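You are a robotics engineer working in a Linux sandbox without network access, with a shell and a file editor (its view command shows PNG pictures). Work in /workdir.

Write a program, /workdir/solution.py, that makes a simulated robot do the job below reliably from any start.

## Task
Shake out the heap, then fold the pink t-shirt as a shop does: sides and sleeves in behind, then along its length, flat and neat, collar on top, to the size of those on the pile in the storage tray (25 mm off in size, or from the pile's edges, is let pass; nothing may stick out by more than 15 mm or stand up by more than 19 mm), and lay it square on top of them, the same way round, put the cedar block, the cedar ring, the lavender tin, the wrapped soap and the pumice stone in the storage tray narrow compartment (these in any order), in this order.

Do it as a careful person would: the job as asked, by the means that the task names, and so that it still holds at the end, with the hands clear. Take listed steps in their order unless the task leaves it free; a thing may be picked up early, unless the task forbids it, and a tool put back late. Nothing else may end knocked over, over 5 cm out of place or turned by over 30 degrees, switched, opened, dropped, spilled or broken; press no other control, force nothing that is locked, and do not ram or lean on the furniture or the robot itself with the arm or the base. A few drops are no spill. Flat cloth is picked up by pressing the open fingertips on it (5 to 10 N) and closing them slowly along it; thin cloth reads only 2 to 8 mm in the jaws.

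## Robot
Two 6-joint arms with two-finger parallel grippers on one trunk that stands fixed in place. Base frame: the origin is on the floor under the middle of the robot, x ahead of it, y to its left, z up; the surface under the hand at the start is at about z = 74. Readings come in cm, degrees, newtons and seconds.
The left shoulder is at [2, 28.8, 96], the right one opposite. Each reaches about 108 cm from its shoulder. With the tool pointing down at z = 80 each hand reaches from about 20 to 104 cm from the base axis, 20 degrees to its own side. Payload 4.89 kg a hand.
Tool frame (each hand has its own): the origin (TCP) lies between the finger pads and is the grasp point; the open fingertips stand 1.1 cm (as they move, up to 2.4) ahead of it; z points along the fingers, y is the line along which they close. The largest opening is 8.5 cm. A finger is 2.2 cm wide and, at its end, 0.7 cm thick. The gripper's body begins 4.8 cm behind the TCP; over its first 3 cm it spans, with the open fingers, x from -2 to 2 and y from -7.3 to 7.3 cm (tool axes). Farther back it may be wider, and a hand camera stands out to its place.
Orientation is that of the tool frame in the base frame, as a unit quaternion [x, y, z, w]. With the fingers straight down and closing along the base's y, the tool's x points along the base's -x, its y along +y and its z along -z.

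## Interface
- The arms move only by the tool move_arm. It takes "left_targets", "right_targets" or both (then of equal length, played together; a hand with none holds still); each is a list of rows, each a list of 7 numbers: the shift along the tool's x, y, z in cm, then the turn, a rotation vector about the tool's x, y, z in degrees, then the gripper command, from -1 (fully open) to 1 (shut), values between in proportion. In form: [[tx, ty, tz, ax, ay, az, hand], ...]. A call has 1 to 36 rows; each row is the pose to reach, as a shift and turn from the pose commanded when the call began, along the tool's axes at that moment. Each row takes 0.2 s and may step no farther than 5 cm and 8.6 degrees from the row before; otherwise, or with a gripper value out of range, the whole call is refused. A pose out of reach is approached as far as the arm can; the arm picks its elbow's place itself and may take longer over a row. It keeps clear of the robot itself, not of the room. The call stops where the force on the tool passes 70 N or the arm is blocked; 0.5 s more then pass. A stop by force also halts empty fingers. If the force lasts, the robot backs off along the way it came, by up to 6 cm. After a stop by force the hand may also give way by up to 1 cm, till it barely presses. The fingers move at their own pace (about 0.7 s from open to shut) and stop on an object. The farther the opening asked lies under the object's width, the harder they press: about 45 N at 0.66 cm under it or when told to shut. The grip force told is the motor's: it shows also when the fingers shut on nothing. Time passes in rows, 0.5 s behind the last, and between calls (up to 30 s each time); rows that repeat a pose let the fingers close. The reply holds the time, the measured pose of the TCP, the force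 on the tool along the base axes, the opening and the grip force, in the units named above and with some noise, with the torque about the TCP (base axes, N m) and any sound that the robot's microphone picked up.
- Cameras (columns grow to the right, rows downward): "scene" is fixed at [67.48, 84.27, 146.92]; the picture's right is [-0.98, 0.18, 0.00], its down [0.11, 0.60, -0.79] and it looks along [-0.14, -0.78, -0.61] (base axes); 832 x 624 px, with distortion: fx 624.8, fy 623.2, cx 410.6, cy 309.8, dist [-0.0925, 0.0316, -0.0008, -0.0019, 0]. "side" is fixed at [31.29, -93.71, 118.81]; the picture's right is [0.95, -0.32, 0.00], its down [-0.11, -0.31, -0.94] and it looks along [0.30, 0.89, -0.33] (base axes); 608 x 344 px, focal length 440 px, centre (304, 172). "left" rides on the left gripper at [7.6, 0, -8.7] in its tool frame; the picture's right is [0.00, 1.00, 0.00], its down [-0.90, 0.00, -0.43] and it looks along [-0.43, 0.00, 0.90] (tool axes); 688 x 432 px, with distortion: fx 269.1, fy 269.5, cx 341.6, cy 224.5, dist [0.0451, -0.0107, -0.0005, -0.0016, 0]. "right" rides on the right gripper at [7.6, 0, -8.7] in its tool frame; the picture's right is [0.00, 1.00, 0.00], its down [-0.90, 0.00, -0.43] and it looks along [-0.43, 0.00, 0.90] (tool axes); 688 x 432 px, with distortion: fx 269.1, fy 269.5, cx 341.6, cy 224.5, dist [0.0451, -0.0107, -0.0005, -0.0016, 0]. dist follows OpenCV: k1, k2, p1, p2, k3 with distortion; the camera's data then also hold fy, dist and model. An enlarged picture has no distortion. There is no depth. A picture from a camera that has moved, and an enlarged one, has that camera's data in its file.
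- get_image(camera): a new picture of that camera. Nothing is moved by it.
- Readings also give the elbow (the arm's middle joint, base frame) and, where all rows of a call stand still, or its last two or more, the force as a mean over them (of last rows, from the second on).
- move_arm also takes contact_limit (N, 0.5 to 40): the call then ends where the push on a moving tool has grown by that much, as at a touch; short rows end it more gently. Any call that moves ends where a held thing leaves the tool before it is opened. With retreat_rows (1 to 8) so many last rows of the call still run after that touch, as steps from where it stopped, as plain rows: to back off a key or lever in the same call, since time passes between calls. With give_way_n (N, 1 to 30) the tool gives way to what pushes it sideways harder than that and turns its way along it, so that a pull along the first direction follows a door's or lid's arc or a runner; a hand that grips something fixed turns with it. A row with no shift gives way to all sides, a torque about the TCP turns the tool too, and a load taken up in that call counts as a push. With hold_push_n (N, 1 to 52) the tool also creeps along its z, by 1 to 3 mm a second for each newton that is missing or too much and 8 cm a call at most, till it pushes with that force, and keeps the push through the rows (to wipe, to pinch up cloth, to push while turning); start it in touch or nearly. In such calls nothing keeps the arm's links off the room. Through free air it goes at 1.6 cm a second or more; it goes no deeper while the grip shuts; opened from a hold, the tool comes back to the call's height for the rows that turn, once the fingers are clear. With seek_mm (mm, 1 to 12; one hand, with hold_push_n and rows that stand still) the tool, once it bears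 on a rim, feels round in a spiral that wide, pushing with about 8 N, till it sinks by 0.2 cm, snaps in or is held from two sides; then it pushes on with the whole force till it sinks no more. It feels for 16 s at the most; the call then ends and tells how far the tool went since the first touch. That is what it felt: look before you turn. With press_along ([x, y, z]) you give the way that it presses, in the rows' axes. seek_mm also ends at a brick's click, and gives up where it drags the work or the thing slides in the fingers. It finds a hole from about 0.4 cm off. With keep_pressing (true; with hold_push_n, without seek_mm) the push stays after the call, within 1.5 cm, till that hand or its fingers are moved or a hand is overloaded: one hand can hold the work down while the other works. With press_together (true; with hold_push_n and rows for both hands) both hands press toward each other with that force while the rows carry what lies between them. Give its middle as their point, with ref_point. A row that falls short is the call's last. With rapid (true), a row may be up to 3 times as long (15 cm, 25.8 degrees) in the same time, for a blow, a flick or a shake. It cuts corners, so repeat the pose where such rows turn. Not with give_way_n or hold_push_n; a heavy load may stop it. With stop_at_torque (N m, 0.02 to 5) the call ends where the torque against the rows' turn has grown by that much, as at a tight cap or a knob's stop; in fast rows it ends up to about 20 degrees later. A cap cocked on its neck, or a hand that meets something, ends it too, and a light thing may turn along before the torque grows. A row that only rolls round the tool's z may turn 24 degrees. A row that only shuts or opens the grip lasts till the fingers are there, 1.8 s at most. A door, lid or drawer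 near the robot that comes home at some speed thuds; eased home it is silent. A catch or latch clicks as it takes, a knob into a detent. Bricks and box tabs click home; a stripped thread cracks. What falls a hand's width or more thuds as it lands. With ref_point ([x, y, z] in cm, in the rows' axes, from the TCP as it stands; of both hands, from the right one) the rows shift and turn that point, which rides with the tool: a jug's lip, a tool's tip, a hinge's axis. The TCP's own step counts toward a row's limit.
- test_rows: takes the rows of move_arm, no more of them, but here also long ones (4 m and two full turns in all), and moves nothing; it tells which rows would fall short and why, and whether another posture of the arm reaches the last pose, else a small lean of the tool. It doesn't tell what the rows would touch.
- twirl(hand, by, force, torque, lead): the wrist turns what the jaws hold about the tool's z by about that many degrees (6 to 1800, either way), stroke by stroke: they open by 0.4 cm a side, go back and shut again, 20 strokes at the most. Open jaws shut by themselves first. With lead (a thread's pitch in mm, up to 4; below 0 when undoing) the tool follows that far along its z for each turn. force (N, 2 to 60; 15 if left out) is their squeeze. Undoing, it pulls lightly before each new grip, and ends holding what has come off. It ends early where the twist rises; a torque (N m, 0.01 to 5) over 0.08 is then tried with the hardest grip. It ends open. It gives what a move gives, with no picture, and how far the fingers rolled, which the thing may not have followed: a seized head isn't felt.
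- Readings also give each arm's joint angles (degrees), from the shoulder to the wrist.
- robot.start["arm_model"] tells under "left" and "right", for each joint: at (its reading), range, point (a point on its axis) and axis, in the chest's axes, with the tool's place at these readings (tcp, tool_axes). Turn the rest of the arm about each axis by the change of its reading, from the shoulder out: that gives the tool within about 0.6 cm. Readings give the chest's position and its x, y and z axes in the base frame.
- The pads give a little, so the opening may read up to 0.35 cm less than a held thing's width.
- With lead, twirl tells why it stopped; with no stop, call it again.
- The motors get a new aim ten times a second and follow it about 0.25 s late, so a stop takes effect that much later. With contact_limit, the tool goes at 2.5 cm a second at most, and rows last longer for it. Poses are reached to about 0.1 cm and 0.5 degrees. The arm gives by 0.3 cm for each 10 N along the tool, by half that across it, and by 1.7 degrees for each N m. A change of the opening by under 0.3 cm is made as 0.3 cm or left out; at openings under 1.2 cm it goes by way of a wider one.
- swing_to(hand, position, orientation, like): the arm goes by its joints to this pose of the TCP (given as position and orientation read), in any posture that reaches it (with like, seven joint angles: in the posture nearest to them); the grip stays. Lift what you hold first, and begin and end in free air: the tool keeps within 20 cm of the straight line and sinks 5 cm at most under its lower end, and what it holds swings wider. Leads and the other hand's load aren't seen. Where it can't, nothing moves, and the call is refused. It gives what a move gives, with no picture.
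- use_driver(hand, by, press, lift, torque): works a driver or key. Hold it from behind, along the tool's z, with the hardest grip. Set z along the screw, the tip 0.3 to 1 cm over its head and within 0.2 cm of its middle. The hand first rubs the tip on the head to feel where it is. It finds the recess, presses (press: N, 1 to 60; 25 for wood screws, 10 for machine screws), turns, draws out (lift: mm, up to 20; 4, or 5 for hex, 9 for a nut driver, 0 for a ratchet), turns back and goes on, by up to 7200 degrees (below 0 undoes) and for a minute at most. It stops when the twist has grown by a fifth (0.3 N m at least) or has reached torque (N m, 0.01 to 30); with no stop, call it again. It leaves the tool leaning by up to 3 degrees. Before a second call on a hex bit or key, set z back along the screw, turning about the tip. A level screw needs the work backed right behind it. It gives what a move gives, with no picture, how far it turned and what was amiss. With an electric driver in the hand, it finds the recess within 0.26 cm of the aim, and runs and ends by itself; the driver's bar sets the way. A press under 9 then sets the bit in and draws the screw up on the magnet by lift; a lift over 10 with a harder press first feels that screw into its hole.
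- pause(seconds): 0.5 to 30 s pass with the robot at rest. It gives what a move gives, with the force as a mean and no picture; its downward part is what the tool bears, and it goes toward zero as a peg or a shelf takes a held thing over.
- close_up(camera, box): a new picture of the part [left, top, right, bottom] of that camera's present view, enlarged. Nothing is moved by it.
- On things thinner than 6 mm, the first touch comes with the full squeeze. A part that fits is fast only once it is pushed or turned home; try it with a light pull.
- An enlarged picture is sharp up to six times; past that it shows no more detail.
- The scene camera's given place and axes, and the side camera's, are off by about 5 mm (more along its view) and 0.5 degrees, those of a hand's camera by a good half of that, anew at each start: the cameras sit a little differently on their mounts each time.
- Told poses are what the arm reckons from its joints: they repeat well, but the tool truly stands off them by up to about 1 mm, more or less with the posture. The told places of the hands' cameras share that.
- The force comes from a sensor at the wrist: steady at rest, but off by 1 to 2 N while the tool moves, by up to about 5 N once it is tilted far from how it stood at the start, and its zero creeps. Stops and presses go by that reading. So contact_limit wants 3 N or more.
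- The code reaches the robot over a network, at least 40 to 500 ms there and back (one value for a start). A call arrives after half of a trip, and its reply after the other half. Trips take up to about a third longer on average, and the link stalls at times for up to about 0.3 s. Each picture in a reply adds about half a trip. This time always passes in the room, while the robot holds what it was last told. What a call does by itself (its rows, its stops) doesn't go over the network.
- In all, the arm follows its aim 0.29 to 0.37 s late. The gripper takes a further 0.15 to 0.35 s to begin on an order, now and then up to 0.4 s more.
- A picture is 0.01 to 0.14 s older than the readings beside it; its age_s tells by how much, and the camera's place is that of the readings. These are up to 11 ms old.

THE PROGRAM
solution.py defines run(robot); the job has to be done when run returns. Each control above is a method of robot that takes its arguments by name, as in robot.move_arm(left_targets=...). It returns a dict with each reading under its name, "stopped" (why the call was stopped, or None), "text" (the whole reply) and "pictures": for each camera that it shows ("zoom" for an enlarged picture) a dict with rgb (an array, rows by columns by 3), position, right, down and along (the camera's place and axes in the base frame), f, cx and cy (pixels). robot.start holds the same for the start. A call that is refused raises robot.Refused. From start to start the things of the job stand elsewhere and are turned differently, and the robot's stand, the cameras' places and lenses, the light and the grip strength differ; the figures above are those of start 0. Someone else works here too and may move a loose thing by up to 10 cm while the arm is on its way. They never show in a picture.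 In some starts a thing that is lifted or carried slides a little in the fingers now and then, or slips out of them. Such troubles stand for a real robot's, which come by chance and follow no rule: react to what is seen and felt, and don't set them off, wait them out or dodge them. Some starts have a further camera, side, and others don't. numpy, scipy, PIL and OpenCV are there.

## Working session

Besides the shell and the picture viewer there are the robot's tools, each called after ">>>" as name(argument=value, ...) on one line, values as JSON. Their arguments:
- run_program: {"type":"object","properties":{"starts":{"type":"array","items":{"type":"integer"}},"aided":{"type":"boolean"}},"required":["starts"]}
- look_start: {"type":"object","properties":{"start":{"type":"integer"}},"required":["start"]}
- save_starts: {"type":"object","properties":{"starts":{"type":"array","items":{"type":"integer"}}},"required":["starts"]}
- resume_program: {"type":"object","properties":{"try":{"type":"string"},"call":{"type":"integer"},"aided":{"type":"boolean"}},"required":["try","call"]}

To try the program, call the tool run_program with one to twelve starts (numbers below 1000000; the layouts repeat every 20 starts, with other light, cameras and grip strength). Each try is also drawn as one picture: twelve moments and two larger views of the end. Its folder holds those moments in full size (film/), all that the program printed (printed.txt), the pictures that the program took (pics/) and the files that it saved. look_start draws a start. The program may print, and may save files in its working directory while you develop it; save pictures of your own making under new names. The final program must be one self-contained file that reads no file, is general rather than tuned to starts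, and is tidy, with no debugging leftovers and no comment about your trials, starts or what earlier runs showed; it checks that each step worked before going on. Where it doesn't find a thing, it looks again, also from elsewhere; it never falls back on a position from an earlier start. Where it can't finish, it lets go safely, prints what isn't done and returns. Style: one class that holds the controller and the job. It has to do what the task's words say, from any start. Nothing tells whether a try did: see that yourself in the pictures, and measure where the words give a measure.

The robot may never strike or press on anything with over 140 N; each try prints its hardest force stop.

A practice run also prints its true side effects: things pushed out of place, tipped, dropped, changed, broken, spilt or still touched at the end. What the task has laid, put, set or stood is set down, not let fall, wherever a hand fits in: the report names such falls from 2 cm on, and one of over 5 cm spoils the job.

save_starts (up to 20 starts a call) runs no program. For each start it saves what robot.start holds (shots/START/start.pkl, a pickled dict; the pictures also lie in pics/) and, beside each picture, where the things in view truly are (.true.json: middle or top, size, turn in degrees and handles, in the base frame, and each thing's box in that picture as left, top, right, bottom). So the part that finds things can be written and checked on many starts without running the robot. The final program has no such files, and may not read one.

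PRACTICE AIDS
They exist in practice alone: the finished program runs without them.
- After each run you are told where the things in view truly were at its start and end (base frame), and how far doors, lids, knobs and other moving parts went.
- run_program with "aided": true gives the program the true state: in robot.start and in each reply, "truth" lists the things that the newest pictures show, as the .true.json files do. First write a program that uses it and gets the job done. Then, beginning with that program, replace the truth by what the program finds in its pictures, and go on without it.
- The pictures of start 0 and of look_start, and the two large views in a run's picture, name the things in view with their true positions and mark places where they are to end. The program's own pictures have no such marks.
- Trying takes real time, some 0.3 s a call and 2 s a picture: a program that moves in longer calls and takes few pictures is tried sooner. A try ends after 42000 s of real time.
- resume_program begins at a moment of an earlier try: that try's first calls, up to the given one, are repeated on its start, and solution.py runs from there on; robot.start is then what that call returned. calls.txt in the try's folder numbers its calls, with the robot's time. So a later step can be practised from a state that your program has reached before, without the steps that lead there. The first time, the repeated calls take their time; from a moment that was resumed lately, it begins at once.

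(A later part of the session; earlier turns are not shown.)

```bash
cd /workdir; for d in runs/004_start*/ runs/008_start*/ runs/009_start*/ runs/01[0-3]_start*/; do [ -f $d/log.txt ] && awk -v d=$d '/^ +[0-9]+s c/{split($2,a,"c"); t=a[2]; if($0~/hold_push/){printf "%s %s %s dt=%.1f  ", d,$4,$5,t-p; for(i=1;i<=NF;i++) if($i~/^w[0-9]/) printf "%s ",$i; print ""} p=t}' $d/log.txt; done | head -70
```

```text
runs/008_start0/ n4 {hold_push_n:7} dt=3.0  w0.0 w0.0 
runs/008_start1/ n4 {hold_push_n:7} dt=2.5  w0.0 w0.0 
runs/008_start15/ n4 {hold_push_n:7} dt=3.1  w0.0 w0.0 
runs/008_start2/ n4 {hold_push_n:7} dt=2.9  w0.0 w0.0 
runs/008_start7/ n4 {hold_push_n:7} dt=3.9  w0.0 w0.0 
runs/008_start9/ n4 {hold_push_n:7} dt=2.8  w0.0 w0.0 
runs/009_start0/ n5 {hold_push_n:7} dt=8.3  w0.81 
runs/009_start0/ n5 {hold_push_n:7} dt=4.4  w0.44 
runs/009_start0/ n5 {hold_push_n:7} dt=9.2  w0.48 w0.33 
runs/009_start1/ n5 {hold_push_n:7} dt=8.6  w0.75 
runs/009_start1/ n5 {hold_push_n:7} dt=9.0  w0.87 
runs/009_start15/ n5 {hold_push_n:7} dt=8.3  w0.72 
runs/009_start15/ n5 {hold_push_n:7} dt=8.7  w0.79 
runs/009_start15/ n5 {hold_push_n:7} dt=3.1  w0.0 
runs/009_start2/ n5 {hold_push_n:7} dt=7.7  w0.64 
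runs/009_start2/ n5 {hold_push_n:7} dt=4.5  w0.29 
runs/009_start2/ n5 {hold_push_n:7} dt=9.8  w0.51 w0.45 
runs/009_start2/ n5 {hold_push_n:7} dt=8.8  w0.64 w0.32 
runs/009_start2/ n5 {hold_push_n:7} dt=8.4  w0.64 w0.56 
runs/009_start2/ n5 {hold_push_n:7} dt=8.8  w0.45 w0.67 
runs/009_start2/ n5 {hold_push_n:7} dt=4.9  w0.48 w0.4 
runs/009_start2/ n5 {hold_push_n:7} dt=8.2  w0.4 w0.64 
runs/009_start2/ n5 {hold_push_n:7} dt=11.0  w0.48 w0.51 
runs/009_start7/ n5 {hold_push_n:7} dt=8.7  w0.76 
runs/009_start7/ n5 {hold_push_n:7} dt=8.4  w0.59 
runs/009_start7/ n5 {hold_push_n:7} dt=7.9  w0.59 w0.56 
runs/009_start9/ n5 {hold_push_n:7} dt=8.6  w0.79 
runs/009_start9/ n5 {hold_push_n:7} dt=8.8  w0.65 
runs/010_start7/ n7 {hold_push_n:7} dt=7.0  w0.23 w0.4 
runs/010_start7/ n7 {hold_push_n:7} dt=7.0  w0.4 w0.4 
runs/011_start7/ n4 {hold_push_n:9} dt=9.1  w0.43 w0.52 
runs/011_start7/ n4 {hold_push_n:9} dt=8.6  w0.43 w0.4 
runs/012_start7/ n4 {hold_push_n:9} dt=9.4  w0.56 w0.49 
runs/012_start7/ n4 {hold_push_n:9} dt=8.8  w0.4 w0.43 
runs/012_start7/ n4 {hold_push_n:9} dt=9.1  w0.68 w0.43 
runs/012_start7/ n4 {hold_push_n:9} dt=8.1  w0.65 
runs/013_start7/ n14 {hold_push_n:9} dt=6.7  w0.4 w0.43 
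runs/013_start7/ n14 {hold_push_n:9} dt=8.3  w0.4 w0.43 
runs/013_start7/ n14 {hold_push_n:9} dt=8.3  w0.72 w0.52 
runs/013_start7/ n14 {hold_push_n:9} dt=4.5  w0.88 w1.04 
```

```bash
cd /workdir; wc -l dev/*.py
```

```text
    93 dev/base.py
    15 dev/col.py
    45 dev/dry.py
     9 dev/ed.py
    35 dev/kin.py
  1143 dev/main.py
   991 dev/main_v1.py
  1054 dev/main_v2.py
   161 dev/mock.py
    32 dev/off.py
    11 dev/p1.py
     7 dev/p2.py
    85 dev/p3.py
    29 dev/p4.py
     9 dev/r7.py
    15 dev/rel.py
     9 dev/surv.py
    26 dev/tl.py
    19 dev/truth.py
    38 dev/views.py
    34 dev/vis.py
   119 dev/wrap.py
    12 dev/x1.py
    50 dev/x2.py
    31 dev/x3.py
    30 dev/x4.py
    53 dev/x5.py
    87 dev/x6.py
  4242 total
```

```bash
cd /workdir; sed -n 1,420p dev/main.py
```

```text
"""Shake out a t-shirt, fold it, lay it on the pile, and put five small things in the tray.

Lengths are in cm and angles in degrees, in the base frame. A place on the table is x, y, yaw. A hand's
pose is x, y, z of its shut fingertips, its yaw, and how far its fingers lean toward x and toward y.
A step that does not work raises RuntimeError.
"""
import cv2
import numpy as np
from scipy.ndimage import binary_fill_holes, map_coordinates
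from scipy.optimize import minimize
from scipy.spatial.transform import Rotation

SIDE = {"left": 1, "right": -1}
OTHER = {"left": "right", "right": "left"}
INWARD = {"left": -90.0, "right": 90.0}  # the yaw at which a hand's camera looks toward the other hand
OPEN, SHUT = 8.5, 0.0
FINGERTIP = 2.5  # from the TCP to the shut fingertips
CAMERA = np.array([7.6, 0.0, -8.7 - FINGERTIP])  # from the fingertips to the hand's camera, in tool axes
SWIFT, STEADY, GENTLE = 8.0, 4.4, 1.5  # cm a row

TABLE = 74.0
TUB_SIZE, TUB_RIM = (23.2, 29.0), TABLE + 9.0
TRAY_SIZE, TRAY_RIM, TRAY_FLOOR = (41.0, 43.0), TABLE + 3.0, TABLE + 0.5
COMPARTMENT_SIZE, COMPARTMENT_OFFSET = (39.8, 7.8), 17.0
PILE_TOP = TABLE + 4.4
BOARD_TOP = TABLE + 0.8
THINGS = {  # look, length, width, height
    "cedar block": ("cedar", 6.0, 3.0, 2.2),
    "wrapped soap": ("cream", 6.2, 4.0, 2.2),
    "pumice stone": ("speckled", 6.0, 3.8, 2.8),
    "cedar ring": ("cedar", 4.3, 4.3, 1.8),
    "lavender tin": ("purple", 4.8, 4.8, 2.4),
}
RING_WALL = 1.4

# One half of the flat shirt: from the hem toward the collar, and outward from the centre line.
HEM_CORNER, ARMPIT, SHOULDER, NAPE = (0.4, 23.5), (39.7, 23.8), (61.4, 21.0), (65.1, 0.0)
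COLLAR = [NAPE, (65.4, 4.0), (66.7, 7.5), (65.1, 9.3)]
SLEEVE = [SHOULDER, (57.3, 28.4), (50.3, 36.0), (38.3, 28.8)]
CORNER = [(30.0, ARMPIT[1]), HEM_CORNER, (0.0, 0.0), (0.0, -10.0)]
LOOP = 1.1  # the length of cloth that a fold takes up by being round


class ShirtJob:
    """The controller of the two arms, and the job that they do."""

    def __init__(self, robot):
        self.robot = robot
        self.readings = robot.start
        self.opening = {hand: OPEN for hand in SIDE}
        self.holding = set()
        self.near = self.far = self.left_edge = None
        self.tray = self.pile = self.pile_size = None
        self.tub = self.tub_home = None

    # ---------------------------------------------------------------- geometry

    @staticmethod
    def heading(angle):
        return np.array([np.cos(np.radians(angle)), np.sin(np.radians(angle))])

    @staticmethod
    def bearing(vector):
        return float(np.degrees(np.arctan2(vector[1], vector[0])))

    @staticmethod
    def wrap(angle, period, around=0.0):
        return (angle - around + period / 2) % period - period / 2 + around

    def to_world(self, place, points):
        c, s = self.heading(place[2])
        return np.asarray(points, float) @ [[c, s], [-s, c]] + place[:2]

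    def to_local(self, place, points):
        c, s = self.heading(place[2])
        return (np.asarray(points, float)[..., :2] - place[:2]) @ [[c, -s], [s, c]]

    @staticmethod
    def grid(xs, ys, cell=0.25):
        return np.stack(np.meshgrid(np.arange(*xs, cell), np.arange(*ys, cell), indexing="ij"), -1)

    def within(self, place, size, points, margin=0.0):
        return (np.abs(self.to_local(place, points)) < np.divide(size, 2) + margin).all(-1)

    @property
    def tray_edge(self):
        corners = [(TRAY_SIZE[0] / 2 * end, TRAY_SIZE[1] / 2) for end in (1, -1)]
        return self.to_world(self.tray, corners)[:, 1].max()

    @property
    def size(self):
        """The length and width to fold to: those of the pile, whose rounded edges look a little smaller."""
        return self.pile_size + (0.8, 0.3)

    @property
    def middle(self):
        """The y of the middle of the free table between the tray and the left edge."""
        return (self.tray_edge + self.left_edge) / 2

    # ---------------------------------------------------------------- moving

    @staticmethod
    def axes(pose):
        """The tool's axes in a pose, as the columns of a matrix."""
        lean = Rotation.from_rotvec([pose[5], -pose[4], 0.0], degrees=True)
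        return (lean * Rotation.from_euler("yz", [180.0, pose[3]], degrees=True)).as_matrix()

    def shortfall(self, hand, pose):
        """How far a pose lies beyond (above 0) or inside (below 0) the arm's easy reach, and the arm's heading."""
        fingers = self.axes(pose)[:, 2]
        wrist = pose[:3] - fingers * (24.2 + FINGERTIP) - [6.0, 42.0 * SIDE[hand], 96.0]
        radius = max(np.hypot(*wrist[:2]), 13.5)
        angle = np.arctan2(wrist[1], wrist[0]) + SIDE[hand] * np.arcsin(13.4 / radius)
        ahead = np.array([np.cos(angle), np.sin(angle), 0.0])
        link = np.cross(fingers, [-ahead[1], ahead[0], 0.0])
        joint = wrist - 10.0 * link / max(np.linalg.norm(link), 1e-6)
        out = joint @ ahead
        return max(np.hypot(out, joint[2]) - 79.5, 0.0) + min(out - 16.0, 0.0), ahead[:2]

    def pose(self, hand, xy, z, yaw=None, lean=(0.0, 0.0), level=False):
        """Fingers down, or leaning by as much of lean as the arm allows, or leaning as it needs to get there.

        With level, that last lean keeps both fingertips at the same height."""
        for part in np.linspace(1, 0, 16):
            pose = np.array([xy[0], xy[1], z, INWARD[hand] if yaw is None else yaw, *(part * np.array(lean))])
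            if self.shortfall(hand, pose)[0] >= 0:
                break
        while True:
            short, way = self.shortfall(hand, pose)
            if short == 0 or np.linalg.norm(pose[4:]) > (35 if level else 88):
                return pose
            if level:
                way = self.heading(pose[3]) * np.copysign(1.0, way @ self.heading(pose[3]))
            further = np.array([*pose[:4], *(pose[4:] + 1.5 * np.sign(short) * way)])
            if abs(self.shortfall(hand, further)[0]) >= abs(short):
                return pose
            pose = further

    def now(self, hand):
        _, jaws, fingers = Rotation.from_quat(self.readings[hand + "_orientation"]).as_matrix().T
        lean = self.heading(self.bearing(fingers)) * np.degrees(np.arccos(np.clip(-fingers[2], -1, 1)))
        jaws = Rotation.from_rotvec([-lean[1], lean[0], 0.0], degrees=True).apply(jaws)
        yaw = self.wrap(self.bearing(jaws) - 90, 360, -20 * SIDE[hand])
        return np.array([*(self.readings[hand + "_position"] + FINGERTIP * fingers), yaw, *lean])

    @staticmethod
    def shifted(pose, shift):
        return pose + [*shift, 0.0, 0.0, 0.0]

    @staticmethod
    def drawn_in(opening):
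        """How much less far the fingertips reach when they are held apart."""
        return 5.7 - np.sqrt(5.7 ** 2 - (opening / 2 - 0.54) ** 2)

    def raised(self, hand, by):
        now = self.now(hand)
        return self.pose(hand, now[:2], now[2] + by, now[3], now[4:])

    def width(self, hand):
        return self.readings[hand + "_gripper_width"]

    def move(self, *legs, may_stop=False, **options):
        """Go through legs. Each gives poses by hand, and may give openings ("open"), "pace" and least "rows"."""
        hands = [h for h in SIDE if any(h in leg or h in leg.get("open", ()) for leg in legs)]
        tracks = {hand: [np.append(self.now(hand), self.opening[hand])] for hand in hands}
        for leg in legs:
            pace, count, goals = leg.get("pace", STEADY), leg.get("rows", 1), {}
            for hand, track in tracks.items():
                goals[hand] = np.append(leg.get(hand, track[-1][:6]), leg.get("open", {}).get(hand, track[-1][6]))
                change = goals[hand] - track[-1]
                turn = np.linalg.norm(change[3:6]) / np.clip(1.9 * pace, 6, 20)
                count = max(count, np.linalg.norm(change[:3]) / pace, turn)
            for hand, track in tracks.items():
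                track.extend(np.linspace(track[-1], goals[hand], int(np.ceil(count)) + 1)[1:])
        total = len(tracks[hands[0]]) - 1
        for chunk in np.array_split(np.arange(1, total + 1), int(np.ceil(total / 36))):
            self.send({hand: np.array(track)[chunk] for hand, track in tracks.items()}, options)
            if any(self.width(hand) < 0.1 for hand in self.holding):
                raise RuntimeError("what the hand held has slipped out of its fingers")
            astray = max(np.linalg.norm((self.now(hand) - track[chunk[-1]][:6])[:3]) for hand, track in tracks.items())
            if self.readings["stopped"] or astray > 4:
                if may_stop:
                    return True
                raise RuntimeError(f"the arm was stopped ({self.readings['stopped'] or 'out of reach'})")
        return False

    def send(self, tracks, options):
        targets, rapid = {}, False
        for hand, track in tracks.items():
            poses = np.vstack([self.now(hand), track[:, :6]])
            axes = np.array([self.axes(pose) for pose in poses])
            tcps = poses[:, :3] - FINGERTIP * axes[:, :, 2]
            shifts, turns = (tcps - tcps[0]) @ axes[0], Rotation.from_matrix(axes[0].T @ axes)
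            rapid |= np.linalg.norm(np.diff(shifts, axis=0), axis=1).max() > 4.95
            rapid |= np.degrees((turns[:-1].inv() * turns[1:]).magnitude()).max() > 8.5
            grips = np.clip(1 - 2 * track[:, 6] / OPEN, -1, 1)
            targets[hand + "_targets"] = np.column_stack([shifts[1:], turns[1:].as_rotvec(degrees=True), grips]).tolist()
            self.opening[hand] = track[-1, 6]
        if rapid:
            options = dict(options, rapid=True)
        try:
            self.readings = self.robot.move_arm(**targets, **options)
        except self.robot.Refused as refusal:
            raise RuntimeError(f"a move was refused ({refusal})") from refusal

    def travel(self, **poses):
        """Take empty hands through free air, opening them on the way."""
        self.move({**poses, "pace": SWIFT, "open": {hand: OPEN for hand in poses}}, {})

    def rest(self, hand):
        """A pose on the hand's own side, clear of the work."""
        return self.pose(hand, (48.0, self.middle + 45.0 * SIDE[hand]), TABLE + 42)

    # ---------------------------------------------------------------- seeing

    def camera_over(self, hand, xy, height, yaw=None, back=0.0):
        """The pose that puts the hand's camera over xy, or as near as it gets, the fingers leaning back."""
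        yaw = INWARD[hand] if yaw is None else yaw
        view = np.array([xy[0], xy[1], TABLE + height, yaw, *(-back * self.heading(yaw))])
        for _ in range(30):
            pose = self.shifted(view, -self.axes(view) @ CAMERA)
            short, way = self.shortfall(hand, pose)
            if short == 0:
                break
            view += np.sign(short) * np.array([*(-0.5 * way), 0.0, 0.0, *way])
        return pose

    @staticmethod
    def develop(picture):
        """Add each pixel's redness, blueness and brightness, with the colour cast taken out by the table's wood."""
        picture = {key: np.asarray(value) for key, value in picture.items() if value is not None}
        red, green, blue = cv2.split(np.log(cv2.GaussianBlur(picture["rgb"].astype("f4"), (0, 0), 0.8) + 3))
        redness, blueness = red - green, blue - green
        wood = (blueness < -0.2) & (redness > 0.08) & (redness < 0.42)
        if wood.mean() > 0.03:
            redness -= np.median(redness[wood]) - 0.24
        return dict(picture, tones=cv2.merge([redness, blueness, green]))

    def photo(self, hand):
        return dict(self.develop(self.robot.get_image(camera=hand)["pictures"][hand]), shut=hand in self.holding)

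    def enlarged(self, hand, picture, points, z):
        """A closer picture of the part of this one that shows these points."""
        u, v, _ = self.project(picture, np.asarray(points), z)
        rows, columns = picture["rgb"].shape[:2]
        box = np.clip([u.min(), v.min(), u.max(), v.max()], 0, [columns, rows, columns, rows])
        if min(box[2:] - box[:2]) < 20:
            return picture
        return self.develop(self.robot.close_up(camera=hand, box=[int(edge) for edge in box])["pictures"]["zoom"])

    @staticmethod
    def project(picture, points, z):
        """Pixels of points at height z, and which of them are in view and not behind the fingers."""
        rays = np.concatenate([points, np.broadcast_to(z, points.shape[:-1])[..., None]], -1) - picture["position"]
        depth = np.maximum(rays @ picture["along"], 1e-3)
        x, y = np.clip(rays @ picture["right"] / depth, -2, 2), np.clip(rays @ picture["down"] / depth, -2, 2)
        clear = (y < 0.11) | (y < 0.1 + 0.4 * np.abs(x) if picture.get("shut") else (np.abs(x) < 0.31) & (y < 0.57))
        if "dist" in picture:
            k1, k2, p1, p2, k3 = picture["dist"]
            r = x * x + y * y
            scale = 1 + r * (k1 + r * (k2 + r * k3))
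            x, y = (x * scale + 2 * p1 * x * y + p2 * (r + 2 * x * x),
                    y * scale + 2 * p2 * x * y + p1 * (r + 2 * y * y))
        u, v = picture["cx"] + picture["f"] * x, picture["cy"] + picture.get("fy", picture["f"]) * y
        rows, columns = picture["rgb"].shape[:2]
        return u.astype("f4"), v.astype("f4"), clear & (u >= 0) & (v >= 0) & (u <= columns - 1) & (v <= rows - 1)

    def tones(self, pictures, points, z):
        """The colours at a grid of points, each from the nearest camera that sees it; NaN where none does."""
        tones = np.full(points.shape[:2] + (3,), np.nan, "f4")
        nearest = np.full(points.shape[:2], np.inf)
        for picture in pictures:
            u, v, seen = self.project(picture, points, z)
            distance = np.linalg.norm(points - picture["position"][:2], axis=-1)
            better = seen & (distance < nearest)
            tones[better] = cv2.remap(picture["tones"], u, v, cv2.INTER_LINEAR)[better]
            nearest[better] = distance[better]
        return tones

    @staticmethod
    def coloured(tones, colour):
        red, blue, light = np.moveaxis(tones, -1, 0)
        return {
            "wood": (blue < -0.17) & (red > 0.1) & (red < 0.45) & (light > 3.6),
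            "pale": (np.abs(red - 0.03) < 0.14) & (blue > -0.17) & (blue < 0.1) & (light > 4.2),
            "pink": (red > 0.16) & (blue > -0.05) & (blue < 0.9 * red) & (red - 2 * blue < 0.7) & (light > 3.2),
            "pinkish": (blue > -0.11) & (blue < 0.3) & (light > 3.2) & ((red > 0.1) | (light > 5.42)),
            "slate": (np.abs(red) < 0.15) & (blue > 0.03) & (light < 4.8),
        }[colour]

    @staticmethod
    def likeness(tones, look):
        """How much each point looks like one of the small things, from 0 to 1."""
        def ramp(value, none, full):
            return np.nan_to_num(np.clip((value - none) / (full - none), 0, 1))

        red, blue, light = np.moveaxis(tones, -1, 0)
        if look == "cedar":
            return ramp(red, 0.31, 0.42) * ramp(blue, 0.0, -0.1)
        if look == "purple":
            return ramp(blue, 0.2, 0.33) * ramp(red, 0.0, 0.06)
        if look == "cream":
            brightest = np.percentile(np.nan_to_num(light), 99.5)
            return ramp(blue, -0.04, -0.12) * ramp(red, 0.2, 0.13) * ramp(light - brightest, -0.55, -0.25)
        grain = np.sqrt(np.maximum(cv2.cornerMinEigenVal(np.nan_to_num(light, nan=4.5), 5), 0))
        return ramp(grain, 0.06, 0.12) * ramp(np.abs(red), 0.22, 0.12)

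    @staticmethod
    def patches(mask, smooth=3, close=3):
        """The connected parts of a mask, largest first, without specks or holes."""
        mask = binary_fill_holes(cv2.morphologyEx(mask.astype("u1"), cv2.MORPH_CLOSE, np.ones((close, close), "u1")))
        round_brush = cv2.getStructuringElement(cv2.MORPH_ELLIPSE, (smooth, smooth))
        mask = cv2.morphologyEx(mask.astype("u1"), cv2.MORPH_OPEN, round_brush)
        _, labels, stats, _ = cv2.connectedComponentsWithStats(mask)
        return [labels == 1 + i for i in np.argsort(-stats[1:, cv2.CC_STAT_AREA])[:12]]

    def box_around(self, points, around=0.0):
        """The place and size of the smallest rectangle round points, its yaw within 45 degrees of around."""
        centre, size, angle = cv2.minAreaRect(points.astype("f4"))
        yaw = self.wrap(angle, 90, around)
        return np.array([*centre, yaw]), np.array(size[::-1] if round((yaw - angle) / 90) % 2 else size)

    def long_edges(self, place, cloth):
        """Stations along a folded shirt, short of its ends, and at each its two edges across it."""
        local = self.to_local(place, cloth)
        stations = np.arange(local[:, 0].min() + 3, local[:, 0].max() - 7, 2.0)
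        slices = [local[np.abs(local[:, 0] - station) < 0.5, 1] for station in stations]
        if len(stations) < 8 or min(map(len, slices)) == 0:
            raise RuntimeError("the folded shirt has lost its shape")
        return stations, {-1: np.array([s.min() for s in slices]), 1: np.array([s.max() for s in slices])}

    def measure_fold(self, guess, cloth):
        """The place of the middle of a folded shirt, its yaw as that of guess, and its length and width."""
        stations, edges = self.long_edges(guess, cloth)
        slope, offset = np.polyfit(stations, (edges[1] + edges[-1]) / 2, 1)
        place = np.array([*self.to_world(guess, (0, offset)), guess[2] + np.degrees(np.arctan(slope))])
        along = self.to_local(place, cloth)[:, 0]
        place[:2] = self.to_world(place, ((along.min() + along.max()) / 2, 0))
        return place, np.array([np.ptp(along), np.median(edges[1] - edges[-1])])

    @staticmethod
    def outline(*lines):
        """Points on and beside lines that have the inside on their left, each with its distance outside."""
        marks = []
        for line in lines:
            for start, end in zip(np.array(line[:-1]), np.array(line[1:])):
                length = np.linalg.norm(end - start)
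                outward = np.array([end[1] - start[1], start[0] - end[0]]) / length
                count = max(1, round(length / 2.5))
                for part in (np.arange(count) + 0.5) / count:
                    marks += [(*(start + (end - start) * part + outward * off), off) for off in (-1.0, 0.0, 1.0)]
        return np.array(marks)

    def fit(self, mask, points, outline, guess, shift, turn):
        """The place near guess where an outline lies best on the mask's edge, and each mark's miss there."""
        origin, cell = points[0, 0], points[1, 0, 0] - points[0, 0, 0]
        outside, inside = (cv2.distanceTransform(m.astype("u1"), cv2.DIST_L2, 5) for m in (~mask, mask))
        distance = np.where(mask, 0.5 - inside, outside - 0.5) * cell

        def misses(place, offsets=0.0, order=1):
            cells = (self.to_world(place, outline[:, :2]) + offsets - origin) / cell
            return map_coordinates(distance, np.moveaxis(cells, -1, 0), order=order, mode="nearest") - outline[:, 2]

        steps = np.linspace(-shift, shift, 2 * int(np.ceil(shift / 1.5)) + 1)
        offsets = np.stack(np.meshgrid(steps, steps), -1).reshape(-1, 1, 2)
        trials = []
        for yaw in guess[2] + np.linspace(-turn, turn, 2 * int(np.ceil(turn / 4)) + 1):
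            costs = np.minimum(np.abs(misses(np.array([*guess[:2], yaw]), offsets, 0)), 3.0).mean(1)
            trials.append((costs.min(), *(guess[:2] + offsets[costs.argmin(), 0]), yaw))
        start = np.array(min(trials)[1:])
        simplex = start + np.vstack([np.zeros(3), np.diag([1.0, 1.0, 2.0])])
        best = minimize(lambda place: np.minimum(np.abs(misses(place)), 1.5).mean(), start, method="Nelder-Mead",
                        options={"initial_simplex": simplex, "xatol": 0.03, "fatol": 1e-3}).x
        return best, misses(best)

    @staticmethod
    def corners(size):
        return np.array([(-1, -1), (1, -1), (1, 1), (-1, 1), (-1, -1)]) * size / 2

    def relief(self, pictures, points, levels, window):
        """Heights from two pictures: at each point the level where they agree best, and how well they do."""
        scores = []
        for z in levels:
            first, second = (self.tones([picture], points, z)[..., 2] for picture in pictures)
            both = np.isfinite(first + second)
            first, second = (np.where(both, view, 4.5) for view in (first, second))
            first, second = (view - cv2.GaussianBlur(view, (0, 0), window / 2) for view in (first, second))
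            common, one, two = (cv2.GaussianBlur(product, (0, 0), window / 2)
                                for product in (first * second, first * first, second * second))
            scores.append(both * common / np.sqrt(one * two + 1e-10))
        return np.asarray(levels)[np.argmax(scores, 0)], np.max(scores, 0)

    # ---------------------------------------------------------------- the table, the tray and the tub

    def survey(self):
        """Find the table's edges, the pile with its tray, and the tub."""
        points, pictures = self.grid((5, 125), (-100, 85), 0.5), []
        for left, right, x in ((52, -42, 55), (32, -56, 55), (60, -28, 62)):
            self.travel(left=self.pose("left", (x, left), TABLE + 56), right=self.pose("right", (x, right), TABLE + 56))
            pictures += [self.photo(hand) for hand in SIDE]
            if len(pictures) > 2 and self.read_survey(pictures, points):
                self.find_tray()
                return
        raise RuntimeError("the table and the pile in its tray are not found")

    def read_survey(self, pictures, points):
        tops = self.patches(self.coloured(self.tones(pictures, points, TABLE), "wood"), smooth=5, close=1)
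        if not tops:
            return False
        top = points[tops[0]]
        self.near, self.far = np.percentile(top[top[:, 1] > 0, 0], [0.3, 99.7])
        self.left_edge = np.percentile(top[:, 1], 99.9)
        over_table = (points[..., 0] > self.near) & (points[..., 0] < self.far) & (points[..., 1] < self.left_edge)
        for patch in self.patches(self.coloured(self.tones(pictures, points, PILE_TOP), "pink") & over_table):
            place, size = self.box_around(points[patch])
            if 800 < size.prod() < 1500 and patch.sum() * 0.25 > 0.83 * size.prod():
                self.pile = place
                break
        else:
            return False
```

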